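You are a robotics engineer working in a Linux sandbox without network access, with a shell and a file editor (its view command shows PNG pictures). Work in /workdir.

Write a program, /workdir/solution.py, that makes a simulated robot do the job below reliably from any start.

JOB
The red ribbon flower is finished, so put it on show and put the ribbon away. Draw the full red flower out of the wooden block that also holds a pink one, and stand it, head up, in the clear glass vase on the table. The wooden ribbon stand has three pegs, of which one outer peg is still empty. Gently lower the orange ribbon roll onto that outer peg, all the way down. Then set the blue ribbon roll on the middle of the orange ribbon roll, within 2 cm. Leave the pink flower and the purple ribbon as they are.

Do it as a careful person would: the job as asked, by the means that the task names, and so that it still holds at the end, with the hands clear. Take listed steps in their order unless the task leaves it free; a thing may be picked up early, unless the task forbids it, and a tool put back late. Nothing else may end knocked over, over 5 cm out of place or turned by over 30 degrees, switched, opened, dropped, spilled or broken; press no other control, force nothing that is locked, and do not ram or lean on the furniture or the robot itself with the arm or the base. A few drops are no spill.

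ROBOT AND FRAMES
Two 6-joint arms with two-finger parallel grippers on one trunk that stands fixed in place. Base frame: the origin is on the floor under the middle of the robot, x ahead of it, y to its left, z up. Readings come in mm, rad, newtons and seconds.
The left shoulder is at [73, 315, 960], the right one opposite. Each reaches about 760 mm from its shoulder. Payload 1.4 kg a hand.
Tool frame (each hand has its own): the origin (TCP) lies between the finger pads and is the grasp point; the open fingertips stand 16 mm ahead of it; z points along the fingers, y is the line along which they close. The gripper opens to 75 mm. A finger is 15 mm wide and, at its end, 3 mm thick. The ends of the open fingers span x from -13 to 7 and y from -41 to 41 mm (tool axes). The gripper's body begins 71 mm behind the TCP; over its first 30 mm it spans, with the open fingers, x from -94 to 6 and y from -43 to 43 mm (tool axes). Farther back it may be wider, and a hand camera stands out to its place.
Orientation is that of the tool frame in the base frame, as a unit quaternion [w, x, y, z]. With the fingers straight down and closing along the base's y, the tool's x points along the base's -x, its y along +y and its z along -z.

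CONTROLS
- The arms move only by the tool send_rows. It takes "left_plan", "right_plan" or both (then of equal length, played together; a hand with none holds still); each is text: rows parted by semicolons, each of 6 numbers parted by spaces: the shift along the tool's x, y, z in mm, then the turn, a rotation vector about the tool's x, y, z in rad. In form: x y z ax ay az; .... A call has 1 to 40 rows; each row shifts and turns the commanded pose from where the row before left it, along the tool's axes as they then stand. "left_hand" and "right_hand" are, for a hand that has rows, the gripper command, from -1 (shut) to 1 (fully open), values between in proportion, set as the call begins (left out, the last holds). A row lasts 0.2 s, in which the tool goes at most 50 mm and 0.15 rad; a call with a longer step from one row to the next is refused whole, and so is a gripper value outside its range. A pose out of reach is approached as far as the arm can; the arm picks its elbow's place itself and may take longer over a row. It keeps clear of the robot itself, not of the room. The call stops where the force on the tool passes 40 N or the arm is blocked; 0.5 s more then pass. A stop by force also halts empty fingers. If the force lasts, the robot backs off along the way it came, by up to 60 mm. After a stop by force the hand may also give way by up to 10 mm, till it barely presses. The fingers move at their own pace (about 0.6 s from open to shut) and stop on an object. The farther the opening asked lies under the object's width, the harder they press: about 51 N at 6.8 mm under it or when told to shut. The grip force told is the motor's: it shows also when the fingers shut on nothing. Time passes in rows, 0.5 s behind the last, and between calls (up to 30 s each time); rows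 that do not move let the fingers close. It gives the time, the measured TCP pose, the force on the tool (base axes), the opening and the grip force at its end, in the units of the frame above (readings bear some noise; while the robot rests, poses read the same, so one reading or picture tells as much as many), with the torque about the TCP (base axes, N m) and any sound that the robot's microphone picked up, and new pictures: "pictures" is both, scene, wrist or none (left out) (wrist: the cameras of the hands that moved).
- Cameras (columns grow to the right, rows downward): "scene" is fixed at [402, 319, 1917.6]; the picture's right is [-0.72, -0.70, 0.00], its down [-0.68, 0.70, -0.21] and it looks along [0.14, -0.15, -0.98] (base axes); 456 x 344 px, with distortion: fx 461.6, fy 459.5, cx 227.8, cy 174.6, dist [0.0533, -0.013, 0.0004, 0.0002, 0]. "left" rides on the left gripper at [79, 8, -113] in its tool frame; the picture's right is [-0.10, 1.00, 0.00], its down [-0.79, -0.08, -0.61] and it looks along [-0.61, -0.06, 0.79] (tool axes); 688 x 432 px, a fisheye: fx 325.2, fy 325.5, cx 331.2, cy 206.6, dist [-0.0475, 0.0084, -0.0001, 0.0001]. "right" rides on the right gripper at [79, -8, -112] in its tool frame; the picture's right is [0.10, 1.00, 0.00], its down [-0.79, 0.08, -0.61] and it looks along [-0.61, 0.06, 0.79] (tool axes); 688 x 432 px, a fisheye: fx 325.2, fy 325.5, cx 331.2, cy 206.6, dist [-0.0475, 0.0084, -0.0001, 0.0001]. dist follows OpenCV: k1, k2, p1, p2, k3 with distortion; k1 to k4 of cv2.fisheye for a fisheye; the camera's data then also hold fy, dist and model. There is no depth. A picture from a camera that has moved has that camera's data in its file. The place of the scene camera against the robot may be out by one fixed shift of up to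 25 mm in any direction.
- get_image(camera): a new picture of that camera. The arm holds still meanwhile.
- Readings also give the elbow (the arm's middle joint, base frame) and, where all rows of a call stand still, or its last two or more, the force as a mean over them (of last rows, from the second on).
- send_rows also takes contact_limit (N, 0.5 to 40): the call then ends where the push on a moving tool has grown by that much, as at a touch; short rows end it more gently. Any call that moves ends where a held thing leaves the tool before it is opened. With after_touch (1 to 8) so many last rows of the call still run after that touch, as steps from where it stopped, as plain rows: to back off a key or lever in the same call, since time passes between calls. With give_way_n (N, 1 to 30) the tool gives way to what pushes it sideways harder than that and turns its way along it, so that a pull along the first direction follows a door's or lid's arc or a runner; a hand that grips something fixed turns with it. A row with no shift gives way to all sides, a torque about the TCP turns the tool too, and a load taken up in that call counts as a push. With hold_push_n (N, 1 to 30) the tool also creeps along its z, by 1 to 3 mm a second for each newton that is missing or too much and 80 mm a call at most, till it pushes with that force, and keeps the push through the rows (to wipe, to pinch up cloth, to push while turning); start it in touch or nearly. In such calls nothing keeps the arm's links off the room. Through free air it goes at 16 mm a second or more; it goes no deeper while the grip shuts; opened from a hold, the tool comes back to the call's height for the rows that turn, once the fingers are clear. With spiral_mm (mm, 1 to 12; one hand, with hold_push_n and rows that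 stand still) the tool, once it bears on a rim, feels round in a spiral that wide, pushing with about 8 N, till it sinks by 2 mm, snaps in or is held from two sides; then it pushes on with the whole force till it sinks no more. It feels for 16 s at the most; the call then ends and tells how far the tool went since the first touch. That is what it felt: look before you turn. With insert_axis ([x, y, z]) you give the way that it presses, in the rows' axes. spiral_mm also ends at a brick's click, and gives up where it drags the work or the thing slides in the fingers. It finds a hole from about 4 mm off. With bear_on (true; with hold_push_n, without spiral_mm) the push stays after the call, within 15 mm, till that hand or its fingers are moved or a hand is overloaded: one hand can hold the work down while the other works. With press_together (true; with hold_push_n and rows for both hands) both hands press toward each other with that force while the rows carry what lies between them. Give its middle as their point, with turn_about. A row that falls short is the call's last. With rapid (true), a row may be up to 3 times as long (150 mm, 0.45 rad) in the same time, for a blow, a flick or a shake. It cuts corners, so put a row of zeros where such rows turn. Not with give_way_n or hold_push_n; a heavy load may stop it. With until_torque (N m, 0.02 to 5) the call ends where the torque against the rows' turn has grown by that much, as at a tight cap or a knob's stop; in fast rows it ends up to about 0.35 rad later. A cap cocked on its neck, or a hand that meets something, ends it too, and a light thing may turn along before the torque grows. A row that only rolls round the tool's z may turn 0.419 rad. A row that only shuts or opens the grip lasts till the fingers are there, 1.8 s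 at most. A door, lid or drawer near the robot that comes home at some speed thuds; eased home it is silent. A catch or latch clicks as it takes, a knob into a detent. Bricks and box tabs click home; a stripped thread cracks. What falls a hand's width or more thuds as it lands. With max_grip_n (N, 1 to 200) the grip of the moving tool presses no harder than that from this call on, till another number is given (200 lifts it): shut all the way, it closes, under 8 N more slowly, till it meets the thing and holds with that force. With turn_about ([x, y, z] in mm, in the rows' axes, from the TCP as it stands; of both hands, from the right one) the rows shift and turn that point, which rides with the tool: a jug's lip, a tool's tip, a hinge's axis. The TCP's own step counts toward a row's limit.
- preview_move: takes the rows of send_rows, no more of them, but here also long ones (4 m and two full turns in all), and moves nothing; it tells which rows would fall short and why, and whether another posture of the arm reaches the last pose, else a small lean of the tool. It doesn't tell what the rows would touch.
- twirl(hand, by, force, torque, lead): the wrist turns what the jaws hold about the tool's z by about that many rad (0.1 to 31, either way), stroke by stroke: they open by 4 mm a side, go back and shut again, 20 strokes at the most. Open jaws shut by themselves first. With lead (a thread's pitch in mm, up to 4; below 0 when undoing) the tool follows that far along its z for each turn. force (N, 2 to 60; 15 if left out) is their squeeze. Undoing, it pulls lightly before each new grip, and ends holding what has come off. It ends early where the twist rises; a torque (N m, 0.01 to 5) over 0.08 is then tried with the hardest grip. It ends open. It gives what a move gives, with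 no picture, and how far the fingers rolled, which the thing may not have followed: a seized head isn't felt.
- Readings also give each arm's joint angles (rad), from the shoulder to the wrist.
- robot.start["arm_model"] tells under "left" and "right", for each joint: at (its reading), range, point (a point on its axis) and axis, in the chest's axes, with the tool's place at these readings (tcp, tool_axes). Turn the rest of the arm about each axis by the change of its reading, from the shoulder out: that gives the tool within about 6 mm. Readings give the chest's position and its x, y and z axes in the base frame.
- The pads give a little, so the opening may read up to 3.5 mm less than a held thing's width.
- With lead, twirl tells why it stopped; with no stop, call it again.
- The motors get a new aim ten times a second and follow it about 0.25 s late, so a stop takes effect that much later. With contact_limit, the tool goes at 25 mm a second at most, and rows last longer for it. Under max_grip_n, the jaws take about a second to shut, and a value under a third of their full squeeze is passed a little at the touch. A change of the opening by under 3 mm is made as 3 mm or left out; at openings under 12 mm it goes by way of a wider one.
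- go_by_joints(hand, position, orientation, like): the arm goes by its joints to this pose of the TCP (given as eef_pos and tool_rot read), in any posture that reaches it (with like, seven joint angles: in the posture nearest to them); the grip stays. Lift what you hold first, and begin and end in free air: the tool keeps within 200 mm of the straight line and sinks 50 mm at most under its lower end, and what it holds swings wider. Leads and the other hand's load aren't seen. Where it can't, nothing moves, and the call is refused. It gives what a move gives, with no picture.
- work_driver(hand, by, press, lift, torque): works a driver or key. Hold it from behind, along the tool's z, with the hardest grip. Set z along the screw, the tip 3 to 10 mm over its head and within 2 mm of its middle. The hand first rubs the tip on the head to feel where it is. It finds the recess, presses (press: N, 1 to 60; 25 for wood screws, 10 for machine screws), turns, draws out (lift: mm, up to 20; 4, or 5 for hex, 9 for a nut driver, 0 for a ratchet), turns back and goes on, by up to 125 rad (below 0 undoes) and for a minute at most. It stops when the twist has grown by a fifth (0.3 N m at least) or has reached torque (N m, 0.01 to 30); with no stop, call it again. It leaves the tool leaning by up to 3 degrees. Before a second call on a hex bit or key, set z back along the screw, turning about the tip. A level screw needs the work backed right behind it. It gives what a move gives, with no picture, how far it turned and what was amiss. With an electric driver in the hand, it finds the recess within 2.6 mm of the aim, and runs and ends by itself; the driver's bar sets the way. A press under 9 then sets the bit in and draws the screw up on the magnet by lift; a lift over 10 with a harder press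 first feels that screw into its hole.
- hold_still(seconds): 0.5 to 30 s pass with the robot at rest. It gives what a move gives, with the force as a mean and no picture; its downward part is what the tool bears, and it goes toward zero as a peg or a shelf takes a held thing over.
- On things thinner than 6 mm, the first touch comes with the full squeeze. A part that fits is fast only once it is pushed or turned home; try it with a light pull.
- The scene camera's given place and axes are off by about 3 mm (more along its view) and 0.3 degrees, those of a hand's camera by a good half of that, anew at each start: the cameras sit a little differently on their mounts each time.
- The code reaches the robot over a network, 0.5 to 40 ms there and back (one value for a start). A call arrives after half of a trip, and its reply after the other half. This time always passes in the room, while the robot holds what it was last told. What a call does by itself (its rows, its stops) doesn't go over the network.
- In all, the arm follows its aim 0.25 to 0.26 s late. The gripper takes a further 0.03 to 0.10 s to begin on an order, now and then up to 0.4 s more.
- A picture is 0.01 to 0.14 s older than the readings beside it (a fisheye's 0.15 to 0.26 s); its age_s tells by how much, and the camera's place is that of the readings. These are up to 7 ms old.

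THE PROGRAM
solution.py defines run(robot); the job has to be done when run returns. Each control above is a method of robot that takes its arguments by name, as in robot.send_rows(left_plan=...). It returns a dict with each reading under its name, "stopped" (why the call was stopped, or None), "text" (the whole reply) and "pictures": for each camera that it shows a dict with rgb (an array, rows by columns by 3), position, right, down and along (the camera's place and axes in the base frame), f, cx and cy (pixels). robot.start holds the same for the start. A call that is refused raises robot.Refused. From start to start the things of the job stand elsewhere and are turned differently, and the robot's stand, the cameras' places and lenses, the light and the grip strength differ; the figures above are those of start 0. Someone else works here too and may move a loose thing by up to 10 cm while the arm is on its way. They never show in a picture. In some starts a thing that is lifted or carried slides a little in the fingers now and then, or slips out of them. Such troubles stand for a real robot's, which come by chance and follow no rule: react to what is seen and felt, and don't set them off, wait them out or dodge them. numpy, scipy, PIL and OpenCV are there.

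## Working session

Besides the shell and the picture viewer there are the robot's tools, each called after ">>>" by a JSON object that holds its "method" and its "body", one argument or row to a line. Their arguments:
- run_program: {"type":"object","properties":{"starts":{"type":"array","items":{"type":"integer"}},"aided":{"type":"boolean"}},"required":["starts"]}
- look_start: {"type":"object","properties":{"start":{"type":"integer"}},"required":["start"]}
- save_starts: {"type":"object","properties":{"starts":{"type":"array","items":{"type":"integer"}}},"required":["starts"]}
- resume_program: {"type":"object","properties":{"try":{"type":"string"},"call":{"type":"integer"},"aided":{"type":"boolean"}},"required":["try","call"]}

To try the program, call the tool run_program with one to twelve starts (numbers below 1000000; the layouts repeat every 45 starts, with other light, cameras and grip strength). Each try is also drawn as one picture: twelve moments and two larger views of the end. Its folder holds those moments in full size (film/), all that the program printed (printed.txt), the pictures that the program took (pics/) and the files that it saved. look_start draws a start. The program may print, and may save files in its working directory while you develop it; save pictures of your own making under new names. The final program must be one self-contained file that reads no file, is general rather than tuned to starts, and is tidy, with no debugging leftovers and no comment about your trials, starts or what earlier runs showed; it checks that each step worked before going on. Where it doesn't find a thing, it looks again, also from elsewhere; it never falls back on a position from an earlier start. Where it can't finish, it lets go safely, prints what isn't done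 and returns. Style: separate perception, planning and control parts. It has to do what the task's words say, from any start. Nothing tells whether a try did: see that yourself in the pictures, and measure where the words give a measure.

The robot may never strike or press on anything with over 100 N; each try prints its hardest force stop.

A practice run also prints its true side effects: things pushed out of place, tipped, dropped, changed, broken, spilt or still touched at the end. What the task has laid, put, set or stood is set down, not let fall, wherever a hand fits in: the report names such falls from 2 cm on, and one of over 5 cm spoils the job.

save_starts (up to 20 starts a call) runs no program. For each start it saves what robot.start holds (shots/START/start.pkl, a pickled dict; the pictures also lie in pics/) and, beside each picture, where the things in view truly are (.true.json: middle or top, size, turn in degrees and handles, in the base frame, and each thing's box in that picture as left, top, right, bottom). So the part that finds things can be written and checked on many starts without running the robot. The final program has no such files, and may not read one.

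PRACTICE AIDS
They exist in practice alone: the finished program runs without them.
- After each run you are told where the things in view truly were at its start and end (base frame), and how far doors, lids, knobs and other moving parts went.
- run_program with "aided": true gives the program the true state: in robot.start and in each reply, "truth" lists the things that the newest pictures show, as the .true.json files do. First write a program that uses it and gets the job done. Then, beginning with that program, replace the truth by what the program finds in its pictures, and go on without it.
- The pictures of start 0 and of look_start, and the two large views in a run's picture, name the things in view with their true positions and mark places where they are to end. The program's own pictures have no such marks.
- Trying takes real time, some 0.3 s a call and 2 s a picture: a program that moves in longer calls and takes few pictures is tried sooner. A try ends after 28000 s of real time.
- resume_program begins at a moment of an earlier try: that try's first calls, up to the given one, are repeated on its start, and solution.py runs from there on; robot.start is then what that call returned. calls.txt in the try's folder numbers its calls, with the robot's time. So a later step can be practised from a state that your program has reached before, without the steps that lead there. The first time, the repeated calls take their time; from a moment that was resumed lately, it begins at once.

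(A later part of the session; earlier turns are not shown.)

View /workdir/view/m8.png

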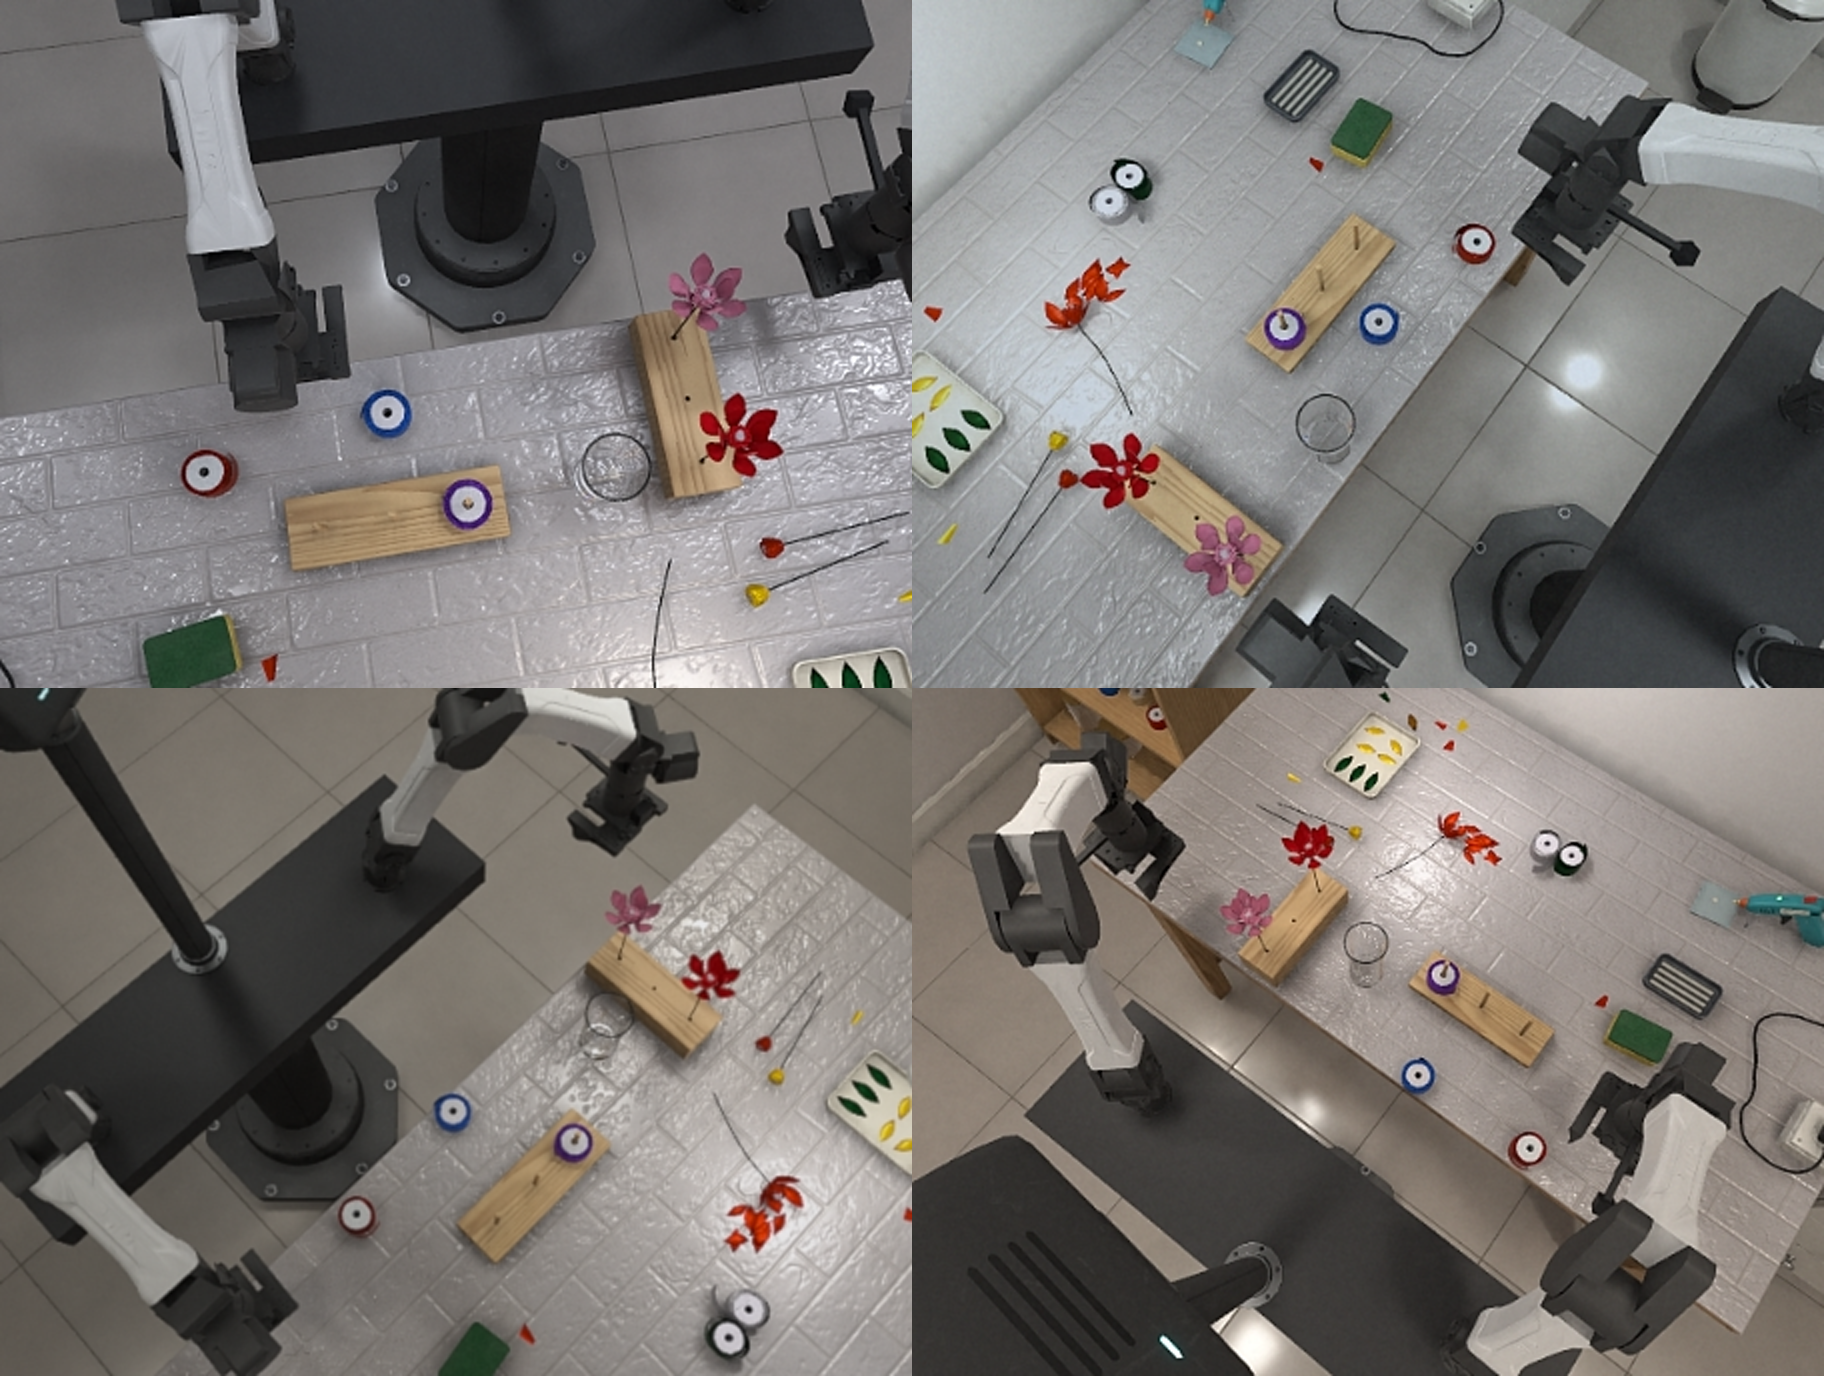

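```bash
cd /workdir; cat > dev/kin0.py <<'E'
import pickle,numpy as np
from scipy.spatial.transform import Rotation as Ro
def load(s): return pickle.load(open(f'/workdir/shots/{s}/start.pkl','rb'))
class Model:
    def __init__(s,m,chest):
        s.at=np.array(m['at']);s.pt=np.array(m['point'])+chest;s.ax=np.array(m['axis']);s.rng=np.array(m['range'])
        s.tcp=np.array(m['tcp'])+chest;s.R=np.array(m['tool_axes']).T
    def fk(s,q):
        R=np.eye(3);t=np.zeros(3);pts=[];axs=[]
        for i in range(7):
            pts.append(R@s.pt[i]+t);axs.append(R@s.ax[i])
            if i==2: continue
            Ri=Ro.from_rotvec(s.ax[i]/np.linalg.norm(s.ax[i])*(q[i]-s.at[i])).as_matrix()
            t=t+R@(s.pt[i]-Ri@s.pt[i]);R=R@Ri
        return R@s.tcp+t,R@s.R,np.array(pts),np.array(axs)
if __name__=='__main__':
  np.set_printoptions(precision=3,suppress=True)
  for st in (0,1,2):
    d=load(st)
    for side in ('left','right'):
        M=Model(d['arm_model'][side],np.array(d['chest position']))
        p,R,pts,axs=M.fk([0,0,0,np.pi/2,0,np.pi/2,0])
        print(side,p,R.T.ravel());
        if st==0: print(pts,axs)
E
python3 dev/kin0.py
```

```text
left [ 565.273  299.99  1239.961] [-0.  0. -1.  0.  1. -0.  1. -0. -0.]
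[[  59.9    300.     919.1  ]
 [  79.901  299.92   960.   ]
 [  79.901  299.92   960.   ]
 [  79.904  300.009 1223.957]
 [ 324.903  300.025 1283.992]
 [ 398.919  299.971 1323.476]
 [ 434.214  299.998 1284.025]] [[ 0.  0. -1.]
 [ 0.  1.  0.]
 [ 0.  0.  0.]
 [ 0.  1.  0.]
 [ 0.  1.  0.]
 [ 0. -0.  1.]
 [-1.  0.  0.]]
right [ 565.245 -299.983 1239.976] [-0. -0. -1.  0.  1. -0.  1. -0. -0.]
[[  59.9   -300.     919.1  ]
 [  79.9   -299.959  960.   ]
 [  79.9   -299.959  960.   ]
 [  79.968 -300.002 1223.99 ]
 [ 324.898 -300.022 1284.03 ]
 [ 398.922 -300.045 1323.565]
 [ 434.207 -299.968 1283.999]] [[ 0.  0.  1.]
 [ 0.  1.  0.]
 [ 0.  0.  0.]
 [ 0.  1.  0.]
 [ 0.  1.  0.]
 [-0. -0. -1.]
 [ 1. -0. -0.]]
left [ 565.484  299.972 1239.985] [-0. -0. -1. -0.  1.  0.  1.  0. -0.]
right [ 565.347 -300.025 1240.061] [ 0. -0. -1.  0.  1. -0.  1. -0.  0.]
left [ 565.225  300.093 1240.042] [-0.  0. -1. -0.  1.  0.  1.  0. -0.]
right [ 565.239 -299.893 1240.129] [ 0. -0. -1. -0.  1. -0.  1.  0.  0.]
```

```bash
cd /workdir; cat > solution.py <<'E'
import numpy as np, pickle, os, sys, time
from scipy.spatial.transform import Rotation as Ro
def pose(r,h):
    q=r[h+'_tool_rot']; return np.array(r[h+'_eef_pos']),Ro.from_quat([q[1],q[2],q[3],q[0]]).as_matrix()
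def ori(az,t):
    az,t=np.radians([az,t]); f=np.array([np.cos(az),np.sin(az),0]); u=np.array([0,0,1.])
    z=np.sin(t)*f-np.cos(t)*u; y=np.cross(u,f); return np.column_stack([np.cross(y,z),y,z])
def rows(p0,R0,p1,R1,step=40,turn=0.12):
    w=Ro.from_matrix(R0.T@R1).as_rotvec(); n=int(max(1,np.ceil(np.linalg.norm(p1-p0)/step),np.ceil(np.linalg.norm(w)/turn)))
    out=[];R=R0
    for i in range(n):
        out.append(np.r_[R.T@(p1-p0)/n,w/n]); R=R@Ro.from_rotvec(w/n).as_matrix()
    return out
def run(robot):
    np.set_printoptions(precision=1,suppress=True)
    print(os.getcwd(),os.listdir('.'),os.path.exists('/workdir/dev'))
    r=robot.start
    cmd={h:pose(r,h) for h in('left','right')}
    log=[r]
    def go(h,p,R,pics=None,**k):
        p=np.array(p,float)
        rs=rows(*cmd[h],p,R)+[np.zeros(6)]*2
        kw={h+'_plan':';'.join(' '.join('%.4f'%v for v in x) for x in rs)}
        if pics: kw['pictures']=pics
        r=robot.send_rows(**kw,**k); cmd[h]=(p,R)
        pm,Rm=pose(r,h); print(h,p,'err',pm-p,np.degrees(Ro.from_matrix(Rm@R.T).as_rotvec()),r['stopped'],r[h+'_wrist_force'],r['time'])
        log.append(r); return r
    # start 1: orange (483,-401) blue (483,-111) peg (580,-265) vase (522,49) red (571,180)
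    r=go('right',[440,-390,900],ori(-12,0),'wrist'); print(r['text'])
    go('right',[470,-400,850],ori(-12,20),'wrist')
    go('right',[470,-400,830],ori(-12,42),'wrist')
    go('right',[483,-401,790],ori(-12,42),'wrist')
    go('right',[470,-400,900],ori(-12,42))
    go('right',[560,-265,900],ori(0,42),'wrist')
    go('right',[560,-265,900],ori(0,20),'wrist')
    go('right',[530,-265,920],ori(0,0),'wrist')
    go('right',[420,-150,950],ori(20,45),'wrist')
    go('left',[300,200,950],ori(-20,20))
    go('left',[350,0,1000],ori(-60,45),'both')
    go('left',[350,20,1050],ori(-70,20),'both')
    go('left',[350,300,1050],ori(0,45))
    go('left',[450,380,1000],ori(-55,65),'wrist')
    go('left',[510,280,915],ori(-60,90),'both')
    go('left',[540,230,915],ori(-60,90),'both')
    pickle.dump(log,open('log.pkl','wb'))
E
```

```text
(no output)
```

>>> {"method": "run_program", "body": {
  "starts": [1],
  "aided": true
}}

```text
start 1: the program ran to its end; ended at 30 s after 16 calls; force stops 0; side effects: none; picture: runs/005_start1/film.png
truly, at the start (base frame, mm): finished flower middle [571.0, 180.0, 868.0], turned -90.0 degrees; glass vase middle [522.0, 49.0, 825.0], turned 7.0 degrees; ribbon roll middle [483.0, -401.0, 772.0], turned -131.0 degrees; third ribbon stand peg top [580.0, -265.0, 776.0], turned -90.0 degrees; ribbon roll middle [483.0, -111.0, 772.0], turned -130.0 degrees; glued petal middle [405.0, 206.0, 954.0], its own corners [[415.0, 203.0, 949.0], [408.0, 218.0, 962.0], [393.0, 211.0, 962.0], [400.0, 196.0, 949.0]], 84% lying open; finished flower middle [421.0, 180.0, 868.0], turned -90.0 degrees; glued petal middle [433.0, 203.0, 955.0], its own corners [[436.0, 192.0, 951.0], [445.0, 205.0, 965.0], [432.0, 215.0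, 964.0], [423.0, 202.0, 950.0]], 78% lying open; glued petal middle [416.0, 200.0, 966.0], its own corners [[424.0, 197.0, 959.0], [423.0, 203.0, 979.0], [407.0, 203.0, 978.0], [408.0, 196.0, 958.0]], 42% lying open; glued petal middle [389.0, 183.0, 954.0], its own corners [[396.0, 191.0, 949.0], [381.0, 193.0, 963.0], [379.0, 176.0, 962.0], [395.0, 174.0, 949.0]], 84% lying open; glued petal middle [396.0, 180.0, 965.0], its own corners [[400.0, 188.0, 958.0], [393.0, 188.0, 977.0], [393.0, 172.0, 977.0], [400.0, 172.0, 958.0]], 44% lying open; glued petal middle [436.0, 180.0, 967.0], its own corners [[433.0, 172.0, 959.0], [439.0, 172.0, 979.0], [438.0, 188.0, 979.0], [433.0, 188.0, 959.0]], 37% lying open; glued petal middle [445.0, 176.0, 956.0], its own corners [[437.0, 169.0, 950.0], [452.0, 167.0, 965.0], [454.0, 183.0, 966.0], [440.0, 185.0, 950.0]], 80% lying open; glued petal middle [401.0, 156.0, 954.0], its own corners [[398.0, 166.0, 948.0], [389.0, 154.0, 963.0], [403.0, 144.0, 963.0], [412.0, 158.0, 950.0]], 82% lying open; glued petal middle [415.0, 161.0, 966.0], its own corners [[407.0, 164.0, 958.0], [406.0, 158.0, 978.0], [422.0, 157.0, 979.0], [424.0, 163.0, 959.0]], 38% lying open; glued petal middle [426.0, 154.0, 955.0], its own corners [[416.0, 157.0, 950.0], [421.0, 142.0, 964.0], [437.0, 148.0, 965.0], [432.0, 163.0, 951.0]], 81% lying open
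truly, at the end (base frame, mm): finished flower middle [571.0, 180.0, 868.0], turned -90.0 degrees; glass vase middle [522.0, 49.0, 825.0], turned 7.0 degrees; ribbon roll middle [483.0, -401.0, 772.0], turned -131.0 degrees; third ribbon stand peg top [580.0, -265.0, 776.0], turned -90.0 degrees; ribbon roll middle [483.0, -111.0, 772.0], turned -130.0 degrees; glued petal middle [555.0, 206.0, 953.0], its own corners [[565.0, 203.0, 949.0], [558.0, 218.0, 962.0], [543.0, 211.0, 961.0], [550.0, 197.0, 948.0]], 86% lying open; glued petal middle [539.0, 184.0, 954.0], its own corners [[546.0, 191.0, 949.0], [531.0, 193.0, 963.0], [529.0, 177.0, 962.0], [545.0, 175.0, 949.0]], 84% lying open; glued petal middle [566.0, 199.0, 966.0], its own corners [[575.0, 196.0, 959.0], [574.0, 202.0, 979.0], [557.0, 202.0, 978.0], [558.0, 196.0, 958.0]], 40% lying open; glued petal middle [546.0, 180.0, 965.0], its own corners [[550.0, 188.0, 957.0], [542.0, 188.0, 977.0], [543.0, 171.0, 977.0], [550.0, 171.0, 957.0]], 44% lying open; glued petal middle [583.0, 203.0, 956.0], its own corners [[586.0, 193.0, 951.0], [594.0, 205.0, 965.0], [580.0, 215.0, 965.0], [572.0, 203.0, 950.0]], 77% lying open; glued petal middle [549.0, 157.0, 953.0], its own corners [[547.0, 167.0, 948.0], [537.0, 154.0, 960.0], [550.0, 144.0, 961.0], [560.0, 157.0, 948.0]], 85% lying open; glued petal middle [585.0, 180.0, 967.0], its own corners [[582.0, 172.0, 959.0], [587.0, 172.0, 980.0], [586.0, 188.0, 980.0], [583.0, 188.0, 959.0]], 33% lying open; glued petal middle [566.0, 161.0, 966.0], its own corners [[558.0, 164.0, 958.0], [557.0, 158.0, 978.0], [573.0, 158.0, 979.0], [574.0, 163.0, 959.0]], 39% lying open; glued petal middle [595.0, 179.0, 956.0], its own corners [[588.0, 171.0, 950.0], [603.0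, 171.0, 965.0], [604.0, 187.0, 965.0], [589.0, 188.0, 950.0]], 80% lying open; glued petal middle [577.0, 154.0, 956.0], its own corners [[567.0, 157.0, 950.0], [572.0, 143.0, 965.0], [588.0, 149.0, 965.0], [582.0, 164.0, 951.0]], 78% lying open; glued petal middle [440.0, 171.0, 956.0], its own corners [[435.0, 163.0, 950.0], [449.0, 163.0, 965.0], [448.0, 179.0, 967.0], [434.0, 180.0, 951.0]], 75% lying open
/workdir/runs/005_start1 ['.link', 'solution.py', 'printed.txt', 'pics'] True
right [ 440. -390.  900.] err [0.4 0.6 2.8] [ 0.1 -0.4 -0.1] None [-5.7, 1.1, -1.2] 1.6
time: 1.6
left_eef_pos: [397.3, 300.5, 886.3]
left_tool_rot: [0.001, 0.0, 1.0, -0.003]
left_wrist_force: [0.1, 0.4, 0.8]
left_mean force: [0.08, 0.13, -0.34]
left_wrist_torque: [0.02, -0.01, 0.0]
left_gripper_width: 75.0
left_grasp_force: 0.0
left_joint angles: [-0.005, 0.464, 0.0, 1.625, 1.051, 1.564, -0.005]
left_elbow: [197.9, 301.0, 1196.1]
right_eef_pos: [440.4, -389.4, 902.8]
right_tool_rot: [0.003, 0.105, 0.994, 0.001]
right_wrist_force: [-5.7, 1.1, -1.2]
right_mean force: [-7.43, 1.86, -1.36]
right_wrist_torque: [0.0, -0.06, -0.04]
right_gripper_width: 75.0
right_grasp_force: 0.0
right_joint angles: [-0.229, 0.661, 0.0, 1.248, 1.227, 1.569, -0.017]
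right_elbow: [237.0, -341.0, 1168.0]
right joints allow a turn about the tool's z of: [2.094, -2.094]
chest position: [0.1, 0.0, 960.0]
chest axes: [[1.0, 0.0, 0.0], [0.0, 1.0, 0.0], [0.0, 0.0, 1.0]]
right [ 470. -400.  850.] err [ 0.8  1.3 -2.8] [ 0.   0.5 -0.3] None [4.5, -1.0, -0.1] 3.2
right [ 470. -400.  830.] err [ 0.4  1.6 -3.8] [ 0.2  0.8 -0.1] None [4.2, -0.6, -0.7] 4.9
right [ 483. -401.  790.] err [-4.   1.8  0.1] [0.2 0.7 0.1] None [-3.3, 0.5, 1.5] 6.2
right [ 470. -400.  900.] err [-1.6  1.9 -4.8] [ 0.2  0.5 -0.1] None [0.2, 0.6, -1.8] 7.8
right [ 560. -265.  900.] err [-0.4 -3.9  1.8] [ 0.  -0.5 -0.1] None [-4.8, -1.2, 0.5] 9.7
right [ 560. -265.  900.] err [-0.7 -1.9  3.2] [-0.4 -0.7  0.3] None [-6.2, 0.0, -0.9] 11.4
right [ 530. -265.  920.] err [ 9.4 -0.8 -2.9] [-0.2 -7.1  0.1] None [-2.8, 0.1, 0.5] 12.6
right [ 420. -150.  950.] err [  5.3   1.8 -19.8] [ 0.2 -6.1 -0.5] None [5.5, 2.4, 1.4] 15.1
left [300. 200. 950.] err [0.9 0.  0.6] [-0.4  0.2 -0.2] None [2.4, 0.3, 1.6] 17.1
left [ 350.    0. 1000.] err [-1.   1.9 -1.6] [-0.  0.  1.] None [-1.7, 1.5, 0.4] 19.4
left [ 350.   20. 1050.] err [0.7 1.1 1.9] [-0.6 -0.1  0.3] None [-4.0, 3.7, -3.5] 21.1
left [ 350.  300. 1050.] err [ 0.2 -0.7  0.7] [ 0.4  0.3 -0.1] None [0.6, -0.6, 1.8] 24.3
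left [ 450.  380. 1000.] err [-1.4 -0.9 -0.4] [0.7 0.1 0. ] None [-2.8, -3.6, -1.1] 27.0
left [510. 280. 915.] err [2.3 0.  6.3] [ 0.1 -0.6  0.6] None [-1.4, 0.8, 4.1] 28.7
left [540. 230. 915.] err [-2.8 -2.   5.7] [-0.3 -0.3 -0.3] None [-3.9, 0.2, 2.0] 30.1
```

```bash
cd /workdir; ls -la runs/005_start1 runs/005_start1/pics runs/005_start1/film | head -90; cat runs/005_start1/calls.txt | cut -c1-200 | head -20
```

```text
runs/005_start1:
total 16716
drwxr-xr-x 4 agent agent     4096 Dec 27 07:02 .
drwxr-xr-x 4 agent agent     4096 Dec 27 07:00 ..
-rw-r--r-- 1 agent agent      305 Jan  1  1970 calls.txt
drwxr-xr-x 2 agent agent     4096 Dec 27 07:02 film
-rw-r--r-- 1 agent agent  1234396 Jan  1  1970 film.png
-rw-r--r-- 1 agent agent 15849123 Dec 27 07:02 log.pkl
drwxr-xr-x 2 agent agent     4096 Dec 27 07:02 pics
-rw-r--r-- 1 agent agent     2365 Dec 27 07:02 printed.txt
-rw-r--r-- 1 agent agent     2280 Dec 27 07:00 solution.py

runs/005_start1/film:
total 2796
drwxr-xr-x 2 agent agent   4096 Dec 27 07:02 .
drwxr-xr-x 4 agent agent   4096 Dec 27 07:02 ..
-rw-r--r-- 1 agent agent 242654 Jan  1  1970 00_0s.png
-rw-r--r-- 1 agent agent 215627 Jan  1  1970 01_6s.png
-rw-r--r-- 1 agent agent 215530 Jan  1  1970 02_11s.png
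-rw-r--r-- 1 agent agent 215530 Jan  1  1970 03_11s.png
-rw-r--r-- 1 agent agent 224739 Jan  1  1970 04_17s.png
-rw-r--r-- 1 agent agent 252488 Jan  1  1970 05_19s.png
-rw-r--r-- 1 agent agent 250031 Jan  1  1970 06_21s.png
-rw-r--r-- 1 agent agent 221587 Jan  1  1970 07_27s.png
-rw-r--r-- 1 agent agent 248975 Jan  1  1970 08_29s.png
-rw-r--r-- 1 agent agent 248975 Jan  1  1970 09_29s.png
-rw-r--r-- 1 agent agent 247758 Jan  1  1970 10_30s.png
-rw-r--r-- 1 agent agent 247805 Jan  1  1970 11_30s.png

runs/005_start1/pics:
total 7596
drwxr-xr-x 2 agent agent   4096 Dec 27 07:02 .
drwxr-xr-x 4 agent agent   4096 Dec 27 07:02 ..
-rw-r--r-- 1 agent agent    274 Jan  1  1970 000_left.json
-rw-r--r-- 1 agent agent 407154 Jan  1  1970 000_left.png
-rw-r--r-- 1 agent agent    272 Jan  1  1970 000_right.json
-rw-r--r-- 1 agent agent 462174 Jan  1  1970 000_right.png
-rw-r--r-- 1 agent agent    274 Jan  1  1970 000_scene.json
-rw-r--r-- 1 agent agent 232933 Jan  1  1970 000_scene.png
-rw-r--r-- 1 agent agent    273 Jan  1  1970 001_right.json
-rw-r--r-- 1 agent agent 464909 Jan  1  1970 001_right.png
-rw-r--r-- 1 agent agent    272 Jan  1  1970 002_right.json
-rw-r--r-- 1 agent agent 454221 Jan  1  1970 002_right.png
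-rw-r--r-- 1 agent agent    271 Jan  1  1970 003_right.json
-rw-r--r-- 1 agent agent 449455 Jan  1  1970 003_right.png
-rw-r--r-- 1 agent agent    273 Jan  1  1970 004_right.json
-rw-r--r-- 1 agent agent 448679 Jan  1  1970 004_right.png
-rw-r--r-- 1 agent agent    274 Jan  1  1970 007_right.json
-rw-r--r-- 1 agent agent 455141 Jan  1  1970 007_right.png
-rw-r--r-- 1 agent agent    271 Jan  1  1970 008_right.json
-rw-r--r-- 1 agent agent 459384 Jan  1  1970 008_right.png
-rw-r--r-- 1 agent agent    274 Jan  1  1970 010_right.json
-rw-r--r-- 1 agent agent 468917 Jan  1  1970 010_right.png
-rw-r--r-- 1 agent agent    274 Jan  1  1970 011_right.json
-rw-r--r-- 1 agent agent 456422 Jan  1  1970 011_right.png
-rw-r--r-- 1 agent agent    274 Jan  1  1970 014_left.json
-rw-r--r-- 1 agent agent 394192 Jan  1  1970 014_left.png
-rw-r--r-- 1 agent agent    274 Jan  1  1970 014_scene.json
-rw-r--r-- 1 agent agent 238422 Jan  1  1970 014_scene.png
-rw-r--r-- 1 agent agent    272 Jan  1  1970 015_left.json
-rw-r--r-- 1 agent agent 394285 Jan  1  1970 015_left.png
-rw-r--r-- 1 agent agent    274 Jan  1  1970 015_scene.json
-rw-r--r-- 1 agent agent 237343 Jan  1  1970 015_scene.png
-rw-r--r-- 1 agent agent    271 Jan  1  1970 017_left.json
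-rw-r--r-- 1 agent agent 386894 Jan  1  1970 017_left.png
-rw-r--r-- 1 agent agent    271 Jan  1  1970 019_left.json
-rw-r--r-- 1 agent agent 380667 Jan  1  1970 019_left.png
-rw-r--r-- 1 agent agent    274 Jan  1  1970 019_scene.json
-rw-r--r-- 1 agent agent 236768 Jan  1  1970 019_scene.png
-rw-r--r-- 1 agent agent    270 Jan  1  1970 020_left.json
-rw-r--r-- 1 agent agent 386264 Jan  1  1970 020_left.png
-rw-r--r-- 1 agent agent    274 Jan  1  1970 020_scene.json
-rw-r--r-- 1 agent agent 236478 Jan  1  1970 020_scene.png
1 1.6 s send_rows
2 3.2 s send_rows
3 4.9 s send_rows
4 6.2 s send_rows
5 7.8 s send_rows
6 9.7 s send_rows
7 11.4 s send_rows
8 12.6 s send_rows
9 15.1 s send_rows
10 17.1 s send_rows
11 19.4 s send_rows
12 21.1 s send_rows
13 24.3 s send_rows
14 27.0 s send_rows
15 28.7 s send_rows
16 30.1 s send_rows
```

View /workdir/runs/005_start1/film.png

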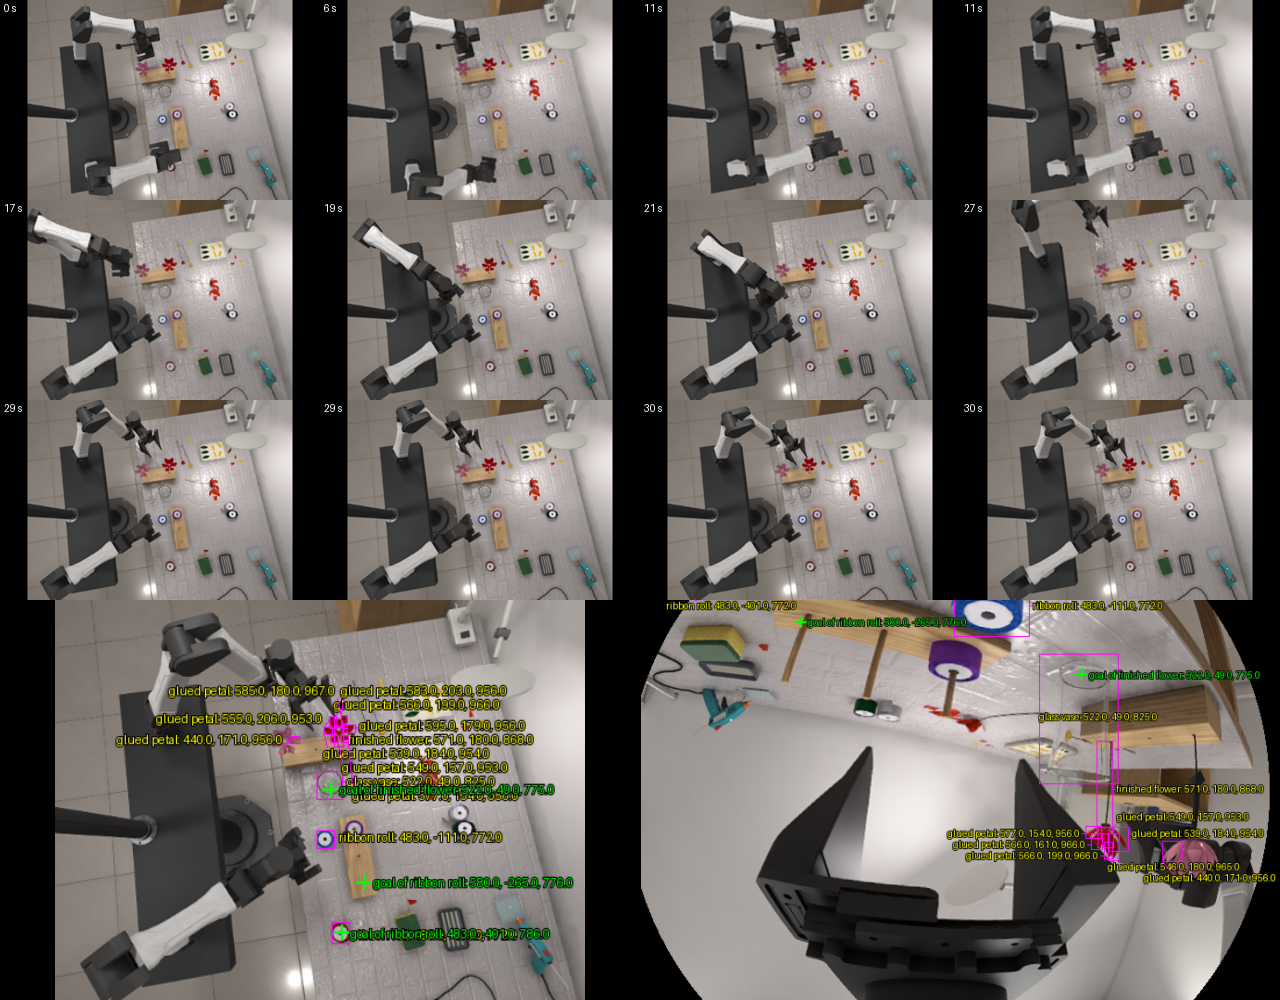

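```bash
cd /workdir; cat > dev/mm.py <<'E'
import cv2,numpy as np,sys,glob,os
# usage: mm.py out cols scale files...
out,cols,sc=sys.argv[1],int(sys.argv[2]),float(sys.argv[3])
ims=[]
for f in sys.argv[4:]:
    im=cv2.imread(f)
    if im.shape[1]==688: im=im[::-1,::-1].copy()
    if im.shape[:2]!=(432,688):
        k=min(432/im.shape[0],688/im.shape[1]); im=cv2.resize(im,None,fx=k,fy=k,interpolation=cv2.INTER_CUBIC)
        c=np.zeros((432,688,3),np.uint8); c[:im.shape[0],:im.shape[1]]=im[:432,:688]; im=c
    im=cv2.resize(im,None,fx=sc,fy=sc,interpolation=cv2.INTER_CUBIC if sc>1 else cv2.INTER_AREA)
    cv2.putText(im,os.path.basename(f)[:-4],(2,14),0,0.5,(0,255,255),1); ims.append(im)
while len(ims)%cols: ims.append(ims[0]*0)
cv2.imwrite(out,np.vstack([np.hstack(ims[i:i+cols]) for i in range(0,len(ims),cols)]))
E
cd runs/005_start1/pics; python3 ../../../dev/mm.py ../../../view/a.png 2 1 001_right.png 002_right.png 003_right.png 004_right.png 007_right.png 008_right.png;  python3 ../../../dev/mm.py ../../../view/b.png 2 1 010_right.png 014_left.png 015_left.png 017_left.png 019_left.png 020_left.png
```

```text
(no output)
```

View /workdir/view/a.png

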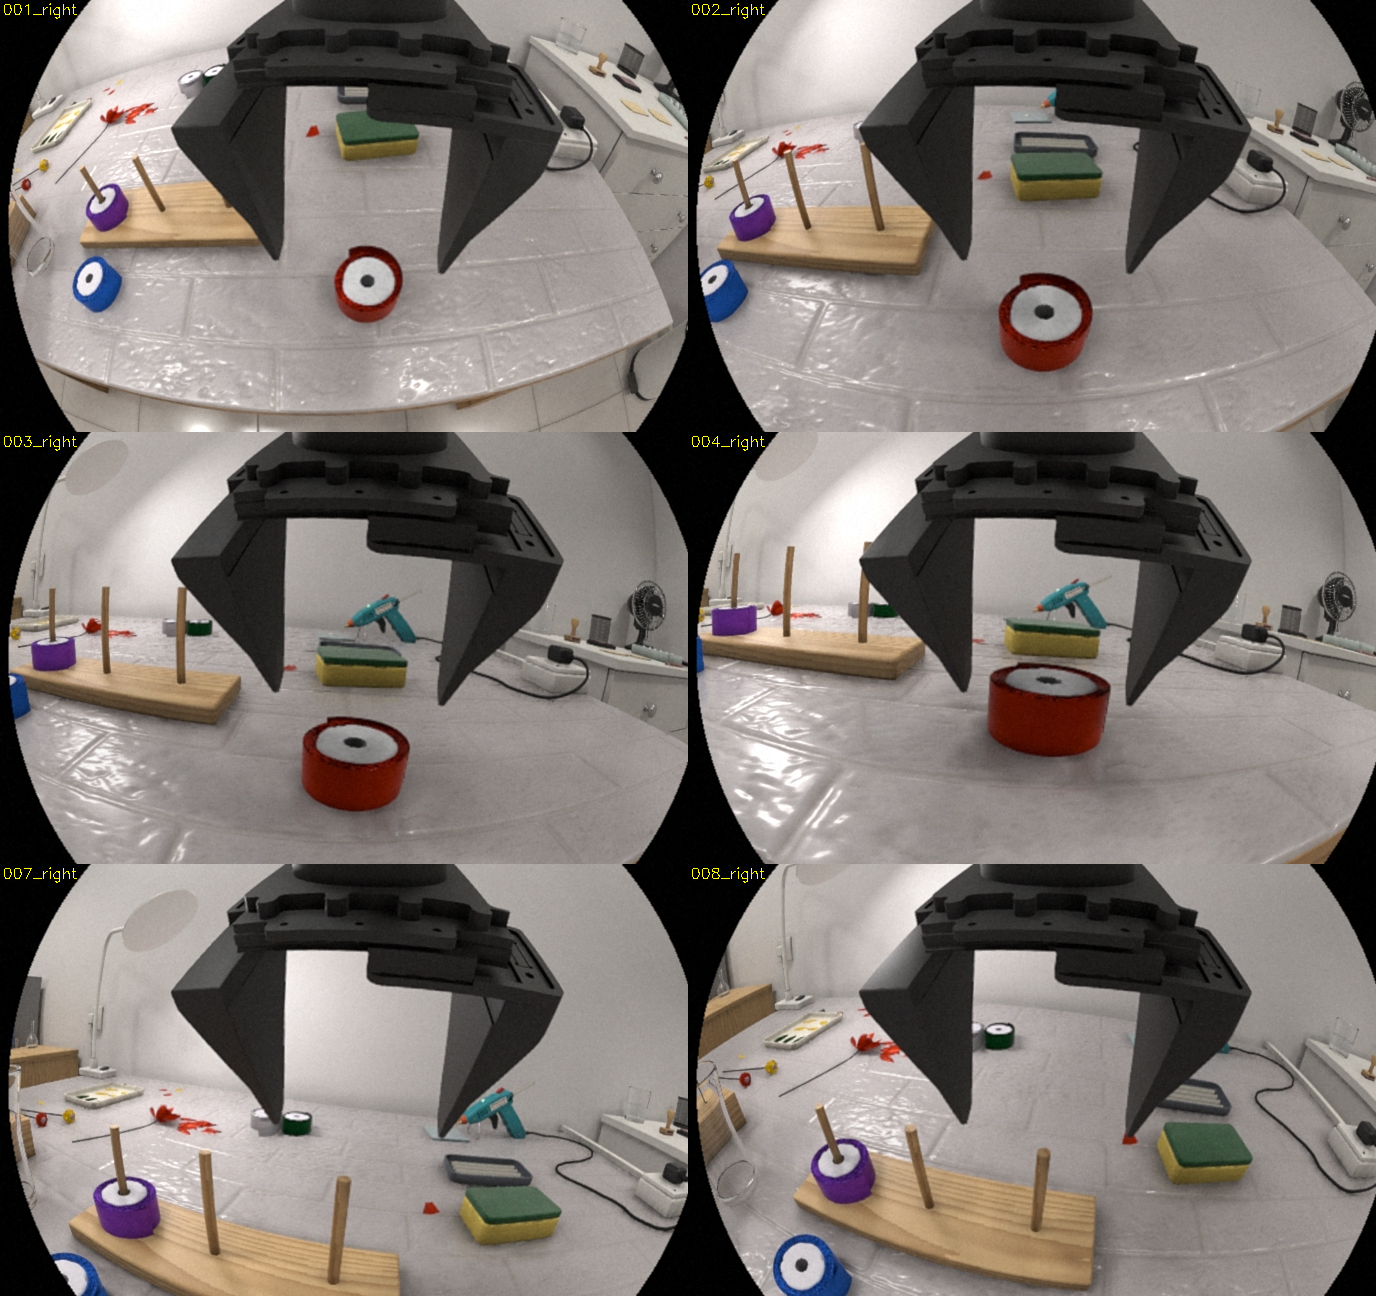

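View /workdir/view/b.png

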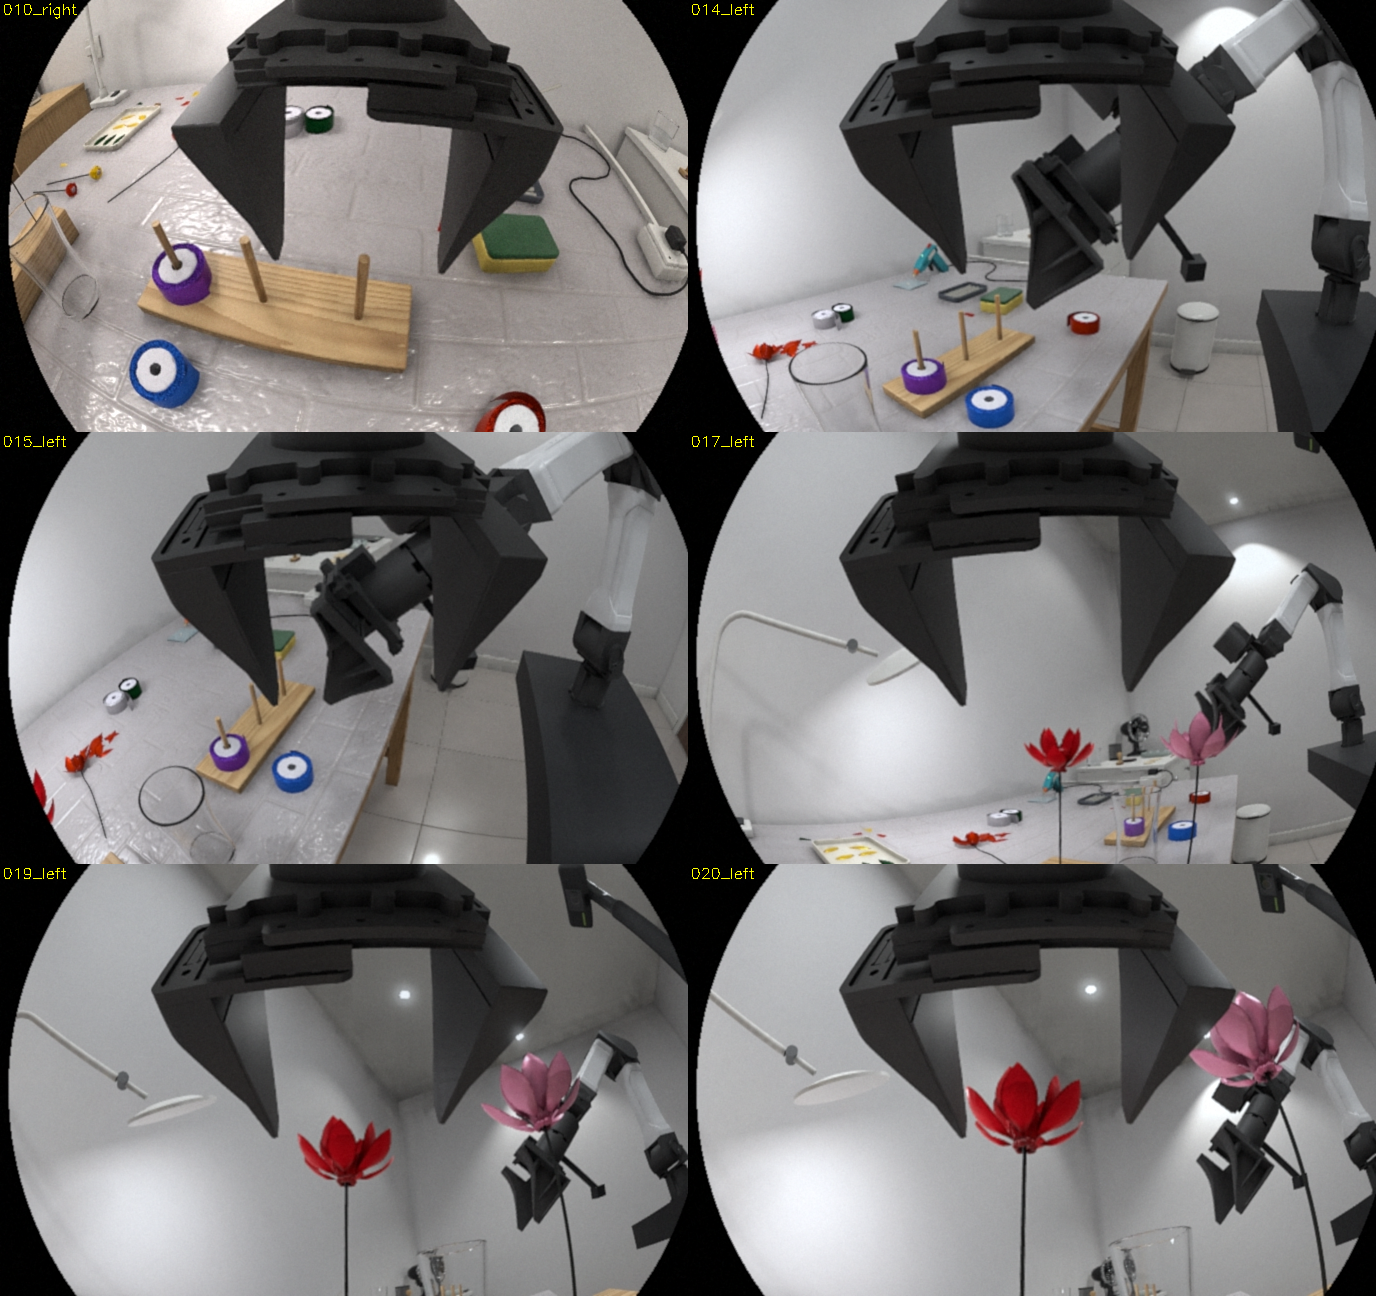

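```bash
cd /workdir; cat > dev/crop.py <<'E'
import cv2,numpy as np,sys
# crop.py out cols size zoom  file:cx:cy ...   (coords in the 180-rotated picture)
out,cols,w,z=sys.argv[1],int(sys.argv[2]),int(sys.argv[3]),float(sys.argv[4])
ims=[]
for a in sys.argv[5:]:
    f,x,y=a.split(':');x=int(x);y=int(y)
    im=cv2.imread(f)
    if im.shape[1]==688: im=im[::-1,::-1]
    im=cv2.copyMakeBorder(np.ascontiguousarray(im),w,w,w,w,0)
    c=im[y+w//2:y+w//2+w,x+w//2:x+w//2+w]
    ims.append(cv2.resize(c,None,fx=z,fy=z,interpolation=cv2.INTER_CUBIC))
while len(ims)%cols: ims.append(ims[0]*0)
cv2.imwrite(out,np.vstack([np.hstack(ims[i:i+cols]) for i in range(0,len(ims),cols)]))
E
P=runs/005_start1/pics; python3 dev/crop.py view/a.png 3 130 4 $P/002_right.png:358:322 $P/003_right.png:355:330 $P/007_right.png:340:365 $P/010_right.png:180:270 $P/010_right.png:165:370 $P/014_left.png:380:235
```

```text
(no output)
```

View /workdir/view/a.png

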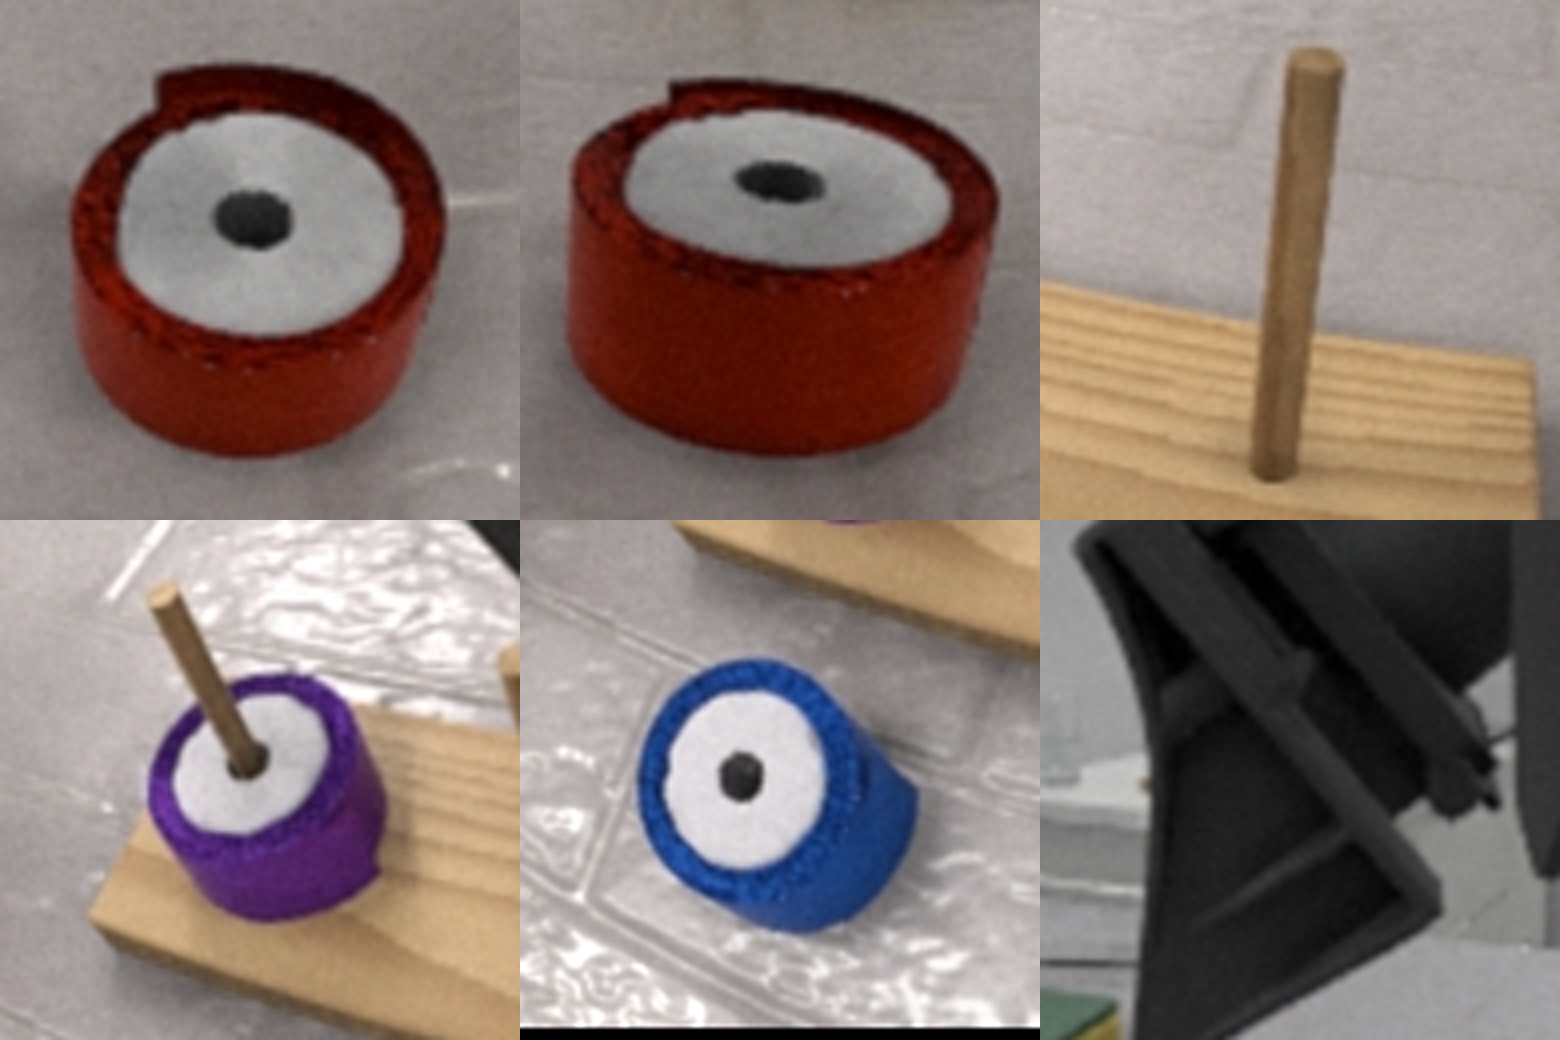

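```bash
cd /workdir; cat > dev/base.py <<'E'
import numpy as np, pickle, os, sys, time, cv2
from scipy.spatial.transform import Rotation as Ro
np.set_printoptions(precision=2,suppress=True,linewidth=160)
def pose(r,h):
    q=r[h+'_tool_rot']; return np.array(r[h+'_eef_pos']),Ro.from_quat([q[1],q[2],q[3],q[0]]).as_matrix()
def ori(az,t,roll=0):
    az,t=np.radians([az,t]); f=np.array([np.cos(az),np.sin(az),0]); u=np.array([0,0,1.])
    z=np.sin(t)*f-np.cos(t)*u; y=np.cross(u,f); return Ro.from_rotvec(f*np.radians(roll)).as_matrix()@np.column_stack([np.cross(y,z),y,z])
def rows(p0,R0,p1,R1,step=40,turn=0.12):
    w=Ro.from_matrix(R0.T@R1).as_rotvec(); n=int(max(1,np.ceil(np.linalg.norm(p1-p0)/step),np.ceil(np.linalg.norm(w)/turn)))
    out=[];R=R0
    for i in range(n):
        out.append(np.r_[R.T@(p1-p0)/n,w/n]); R=R@Ro.from_rotvec(w/n).as_matrix()
    return out
class Rig:
    def __init__(s,robot):
        s.robot=robot; s.r=robot.start; s.cmd={h:pose(s.r,h) for h in('left','right')}; s.log=[s.r]
    def go(s,h,p,R=None,pics=None,step=40,still=2,**k):
        p=np.array(p,float)
        if R is None: R=s.cmd[h][1]
        rs=rows(*s.cmd[h],p,R,step)+[np.zeros(6)]*still
        kw={h+'_plan':';'.join(' '.join('%.4f'%v for v in x) for x in rs)}
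        if pics: kw['pictures']=pics
        r=s.robot.send_rows(**kw,**k); s.cmd[h]=(p,R); r['cmd']=(h,p,R)
        pm,Rm=pose(r,h); print(h,p,'err',pm-p,np.degrees(Ro.from_matrix(Rm@R.T).as_rotvec()),r['stopped'],r[h+'_wrist_force'],r[h+'_gripper_width'],r['time'])
        extra=[l for l in r['text'].split('\n') if not l.startswith(('left','right','time','chest'))]
        if extra: print('   ',extra)
        s.log.append(r); s.r=r; return r
    def save(s): pickle.dump(s.log,open('log.pkl','wb'))
E
cat > solution.py <<'E'
import sys; sys.path.insert(0,'/workdir/dev')
from base import *
def run(robot):
    g=Rig(robot)
    peg=np.array([t['top'] for t in robot.start['truth'] if 'peg' in t['name']][0]); peg[2]=0
    b=np.array([60,-300,0.]); d=peg-b; az=np.degrees(np.arctan2(d[1],d[0]))
    def v(back,side,z,daz,t,roll=0):
        a=np.radians(az+daz); f=np.array([np.cos(a),np.sin(a),0]); l=np.array([-f[1],f[0],0])
        g.go('right',peg-back*f+side*l+[0,0,z],ori(az+daz,t,roll),'wrist')
    g.go('right',[398,-300,920])
    v(120,60,900,0,20); v(120,60,900,0,42); v(120,60,860,0,42); v(120,60,820,0,42); v(120,60,860,0,42); v(120,60,900,0,42)
    v(80,60,900,0,42); v(120,60,900,0,42); v(120,20,900,0,42); v(120,60,900,0,42)
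    v(100,40,900,25,35); v(100,40,900,-25,35); v(100,40,900,0,35,15); v(100,40,900,0,35,-15)
    v(40,0,890,0,42); v(0,0,885,0,42); v(0,0,875,0,30)
    g.save()
E
```

```text
(no output)
```

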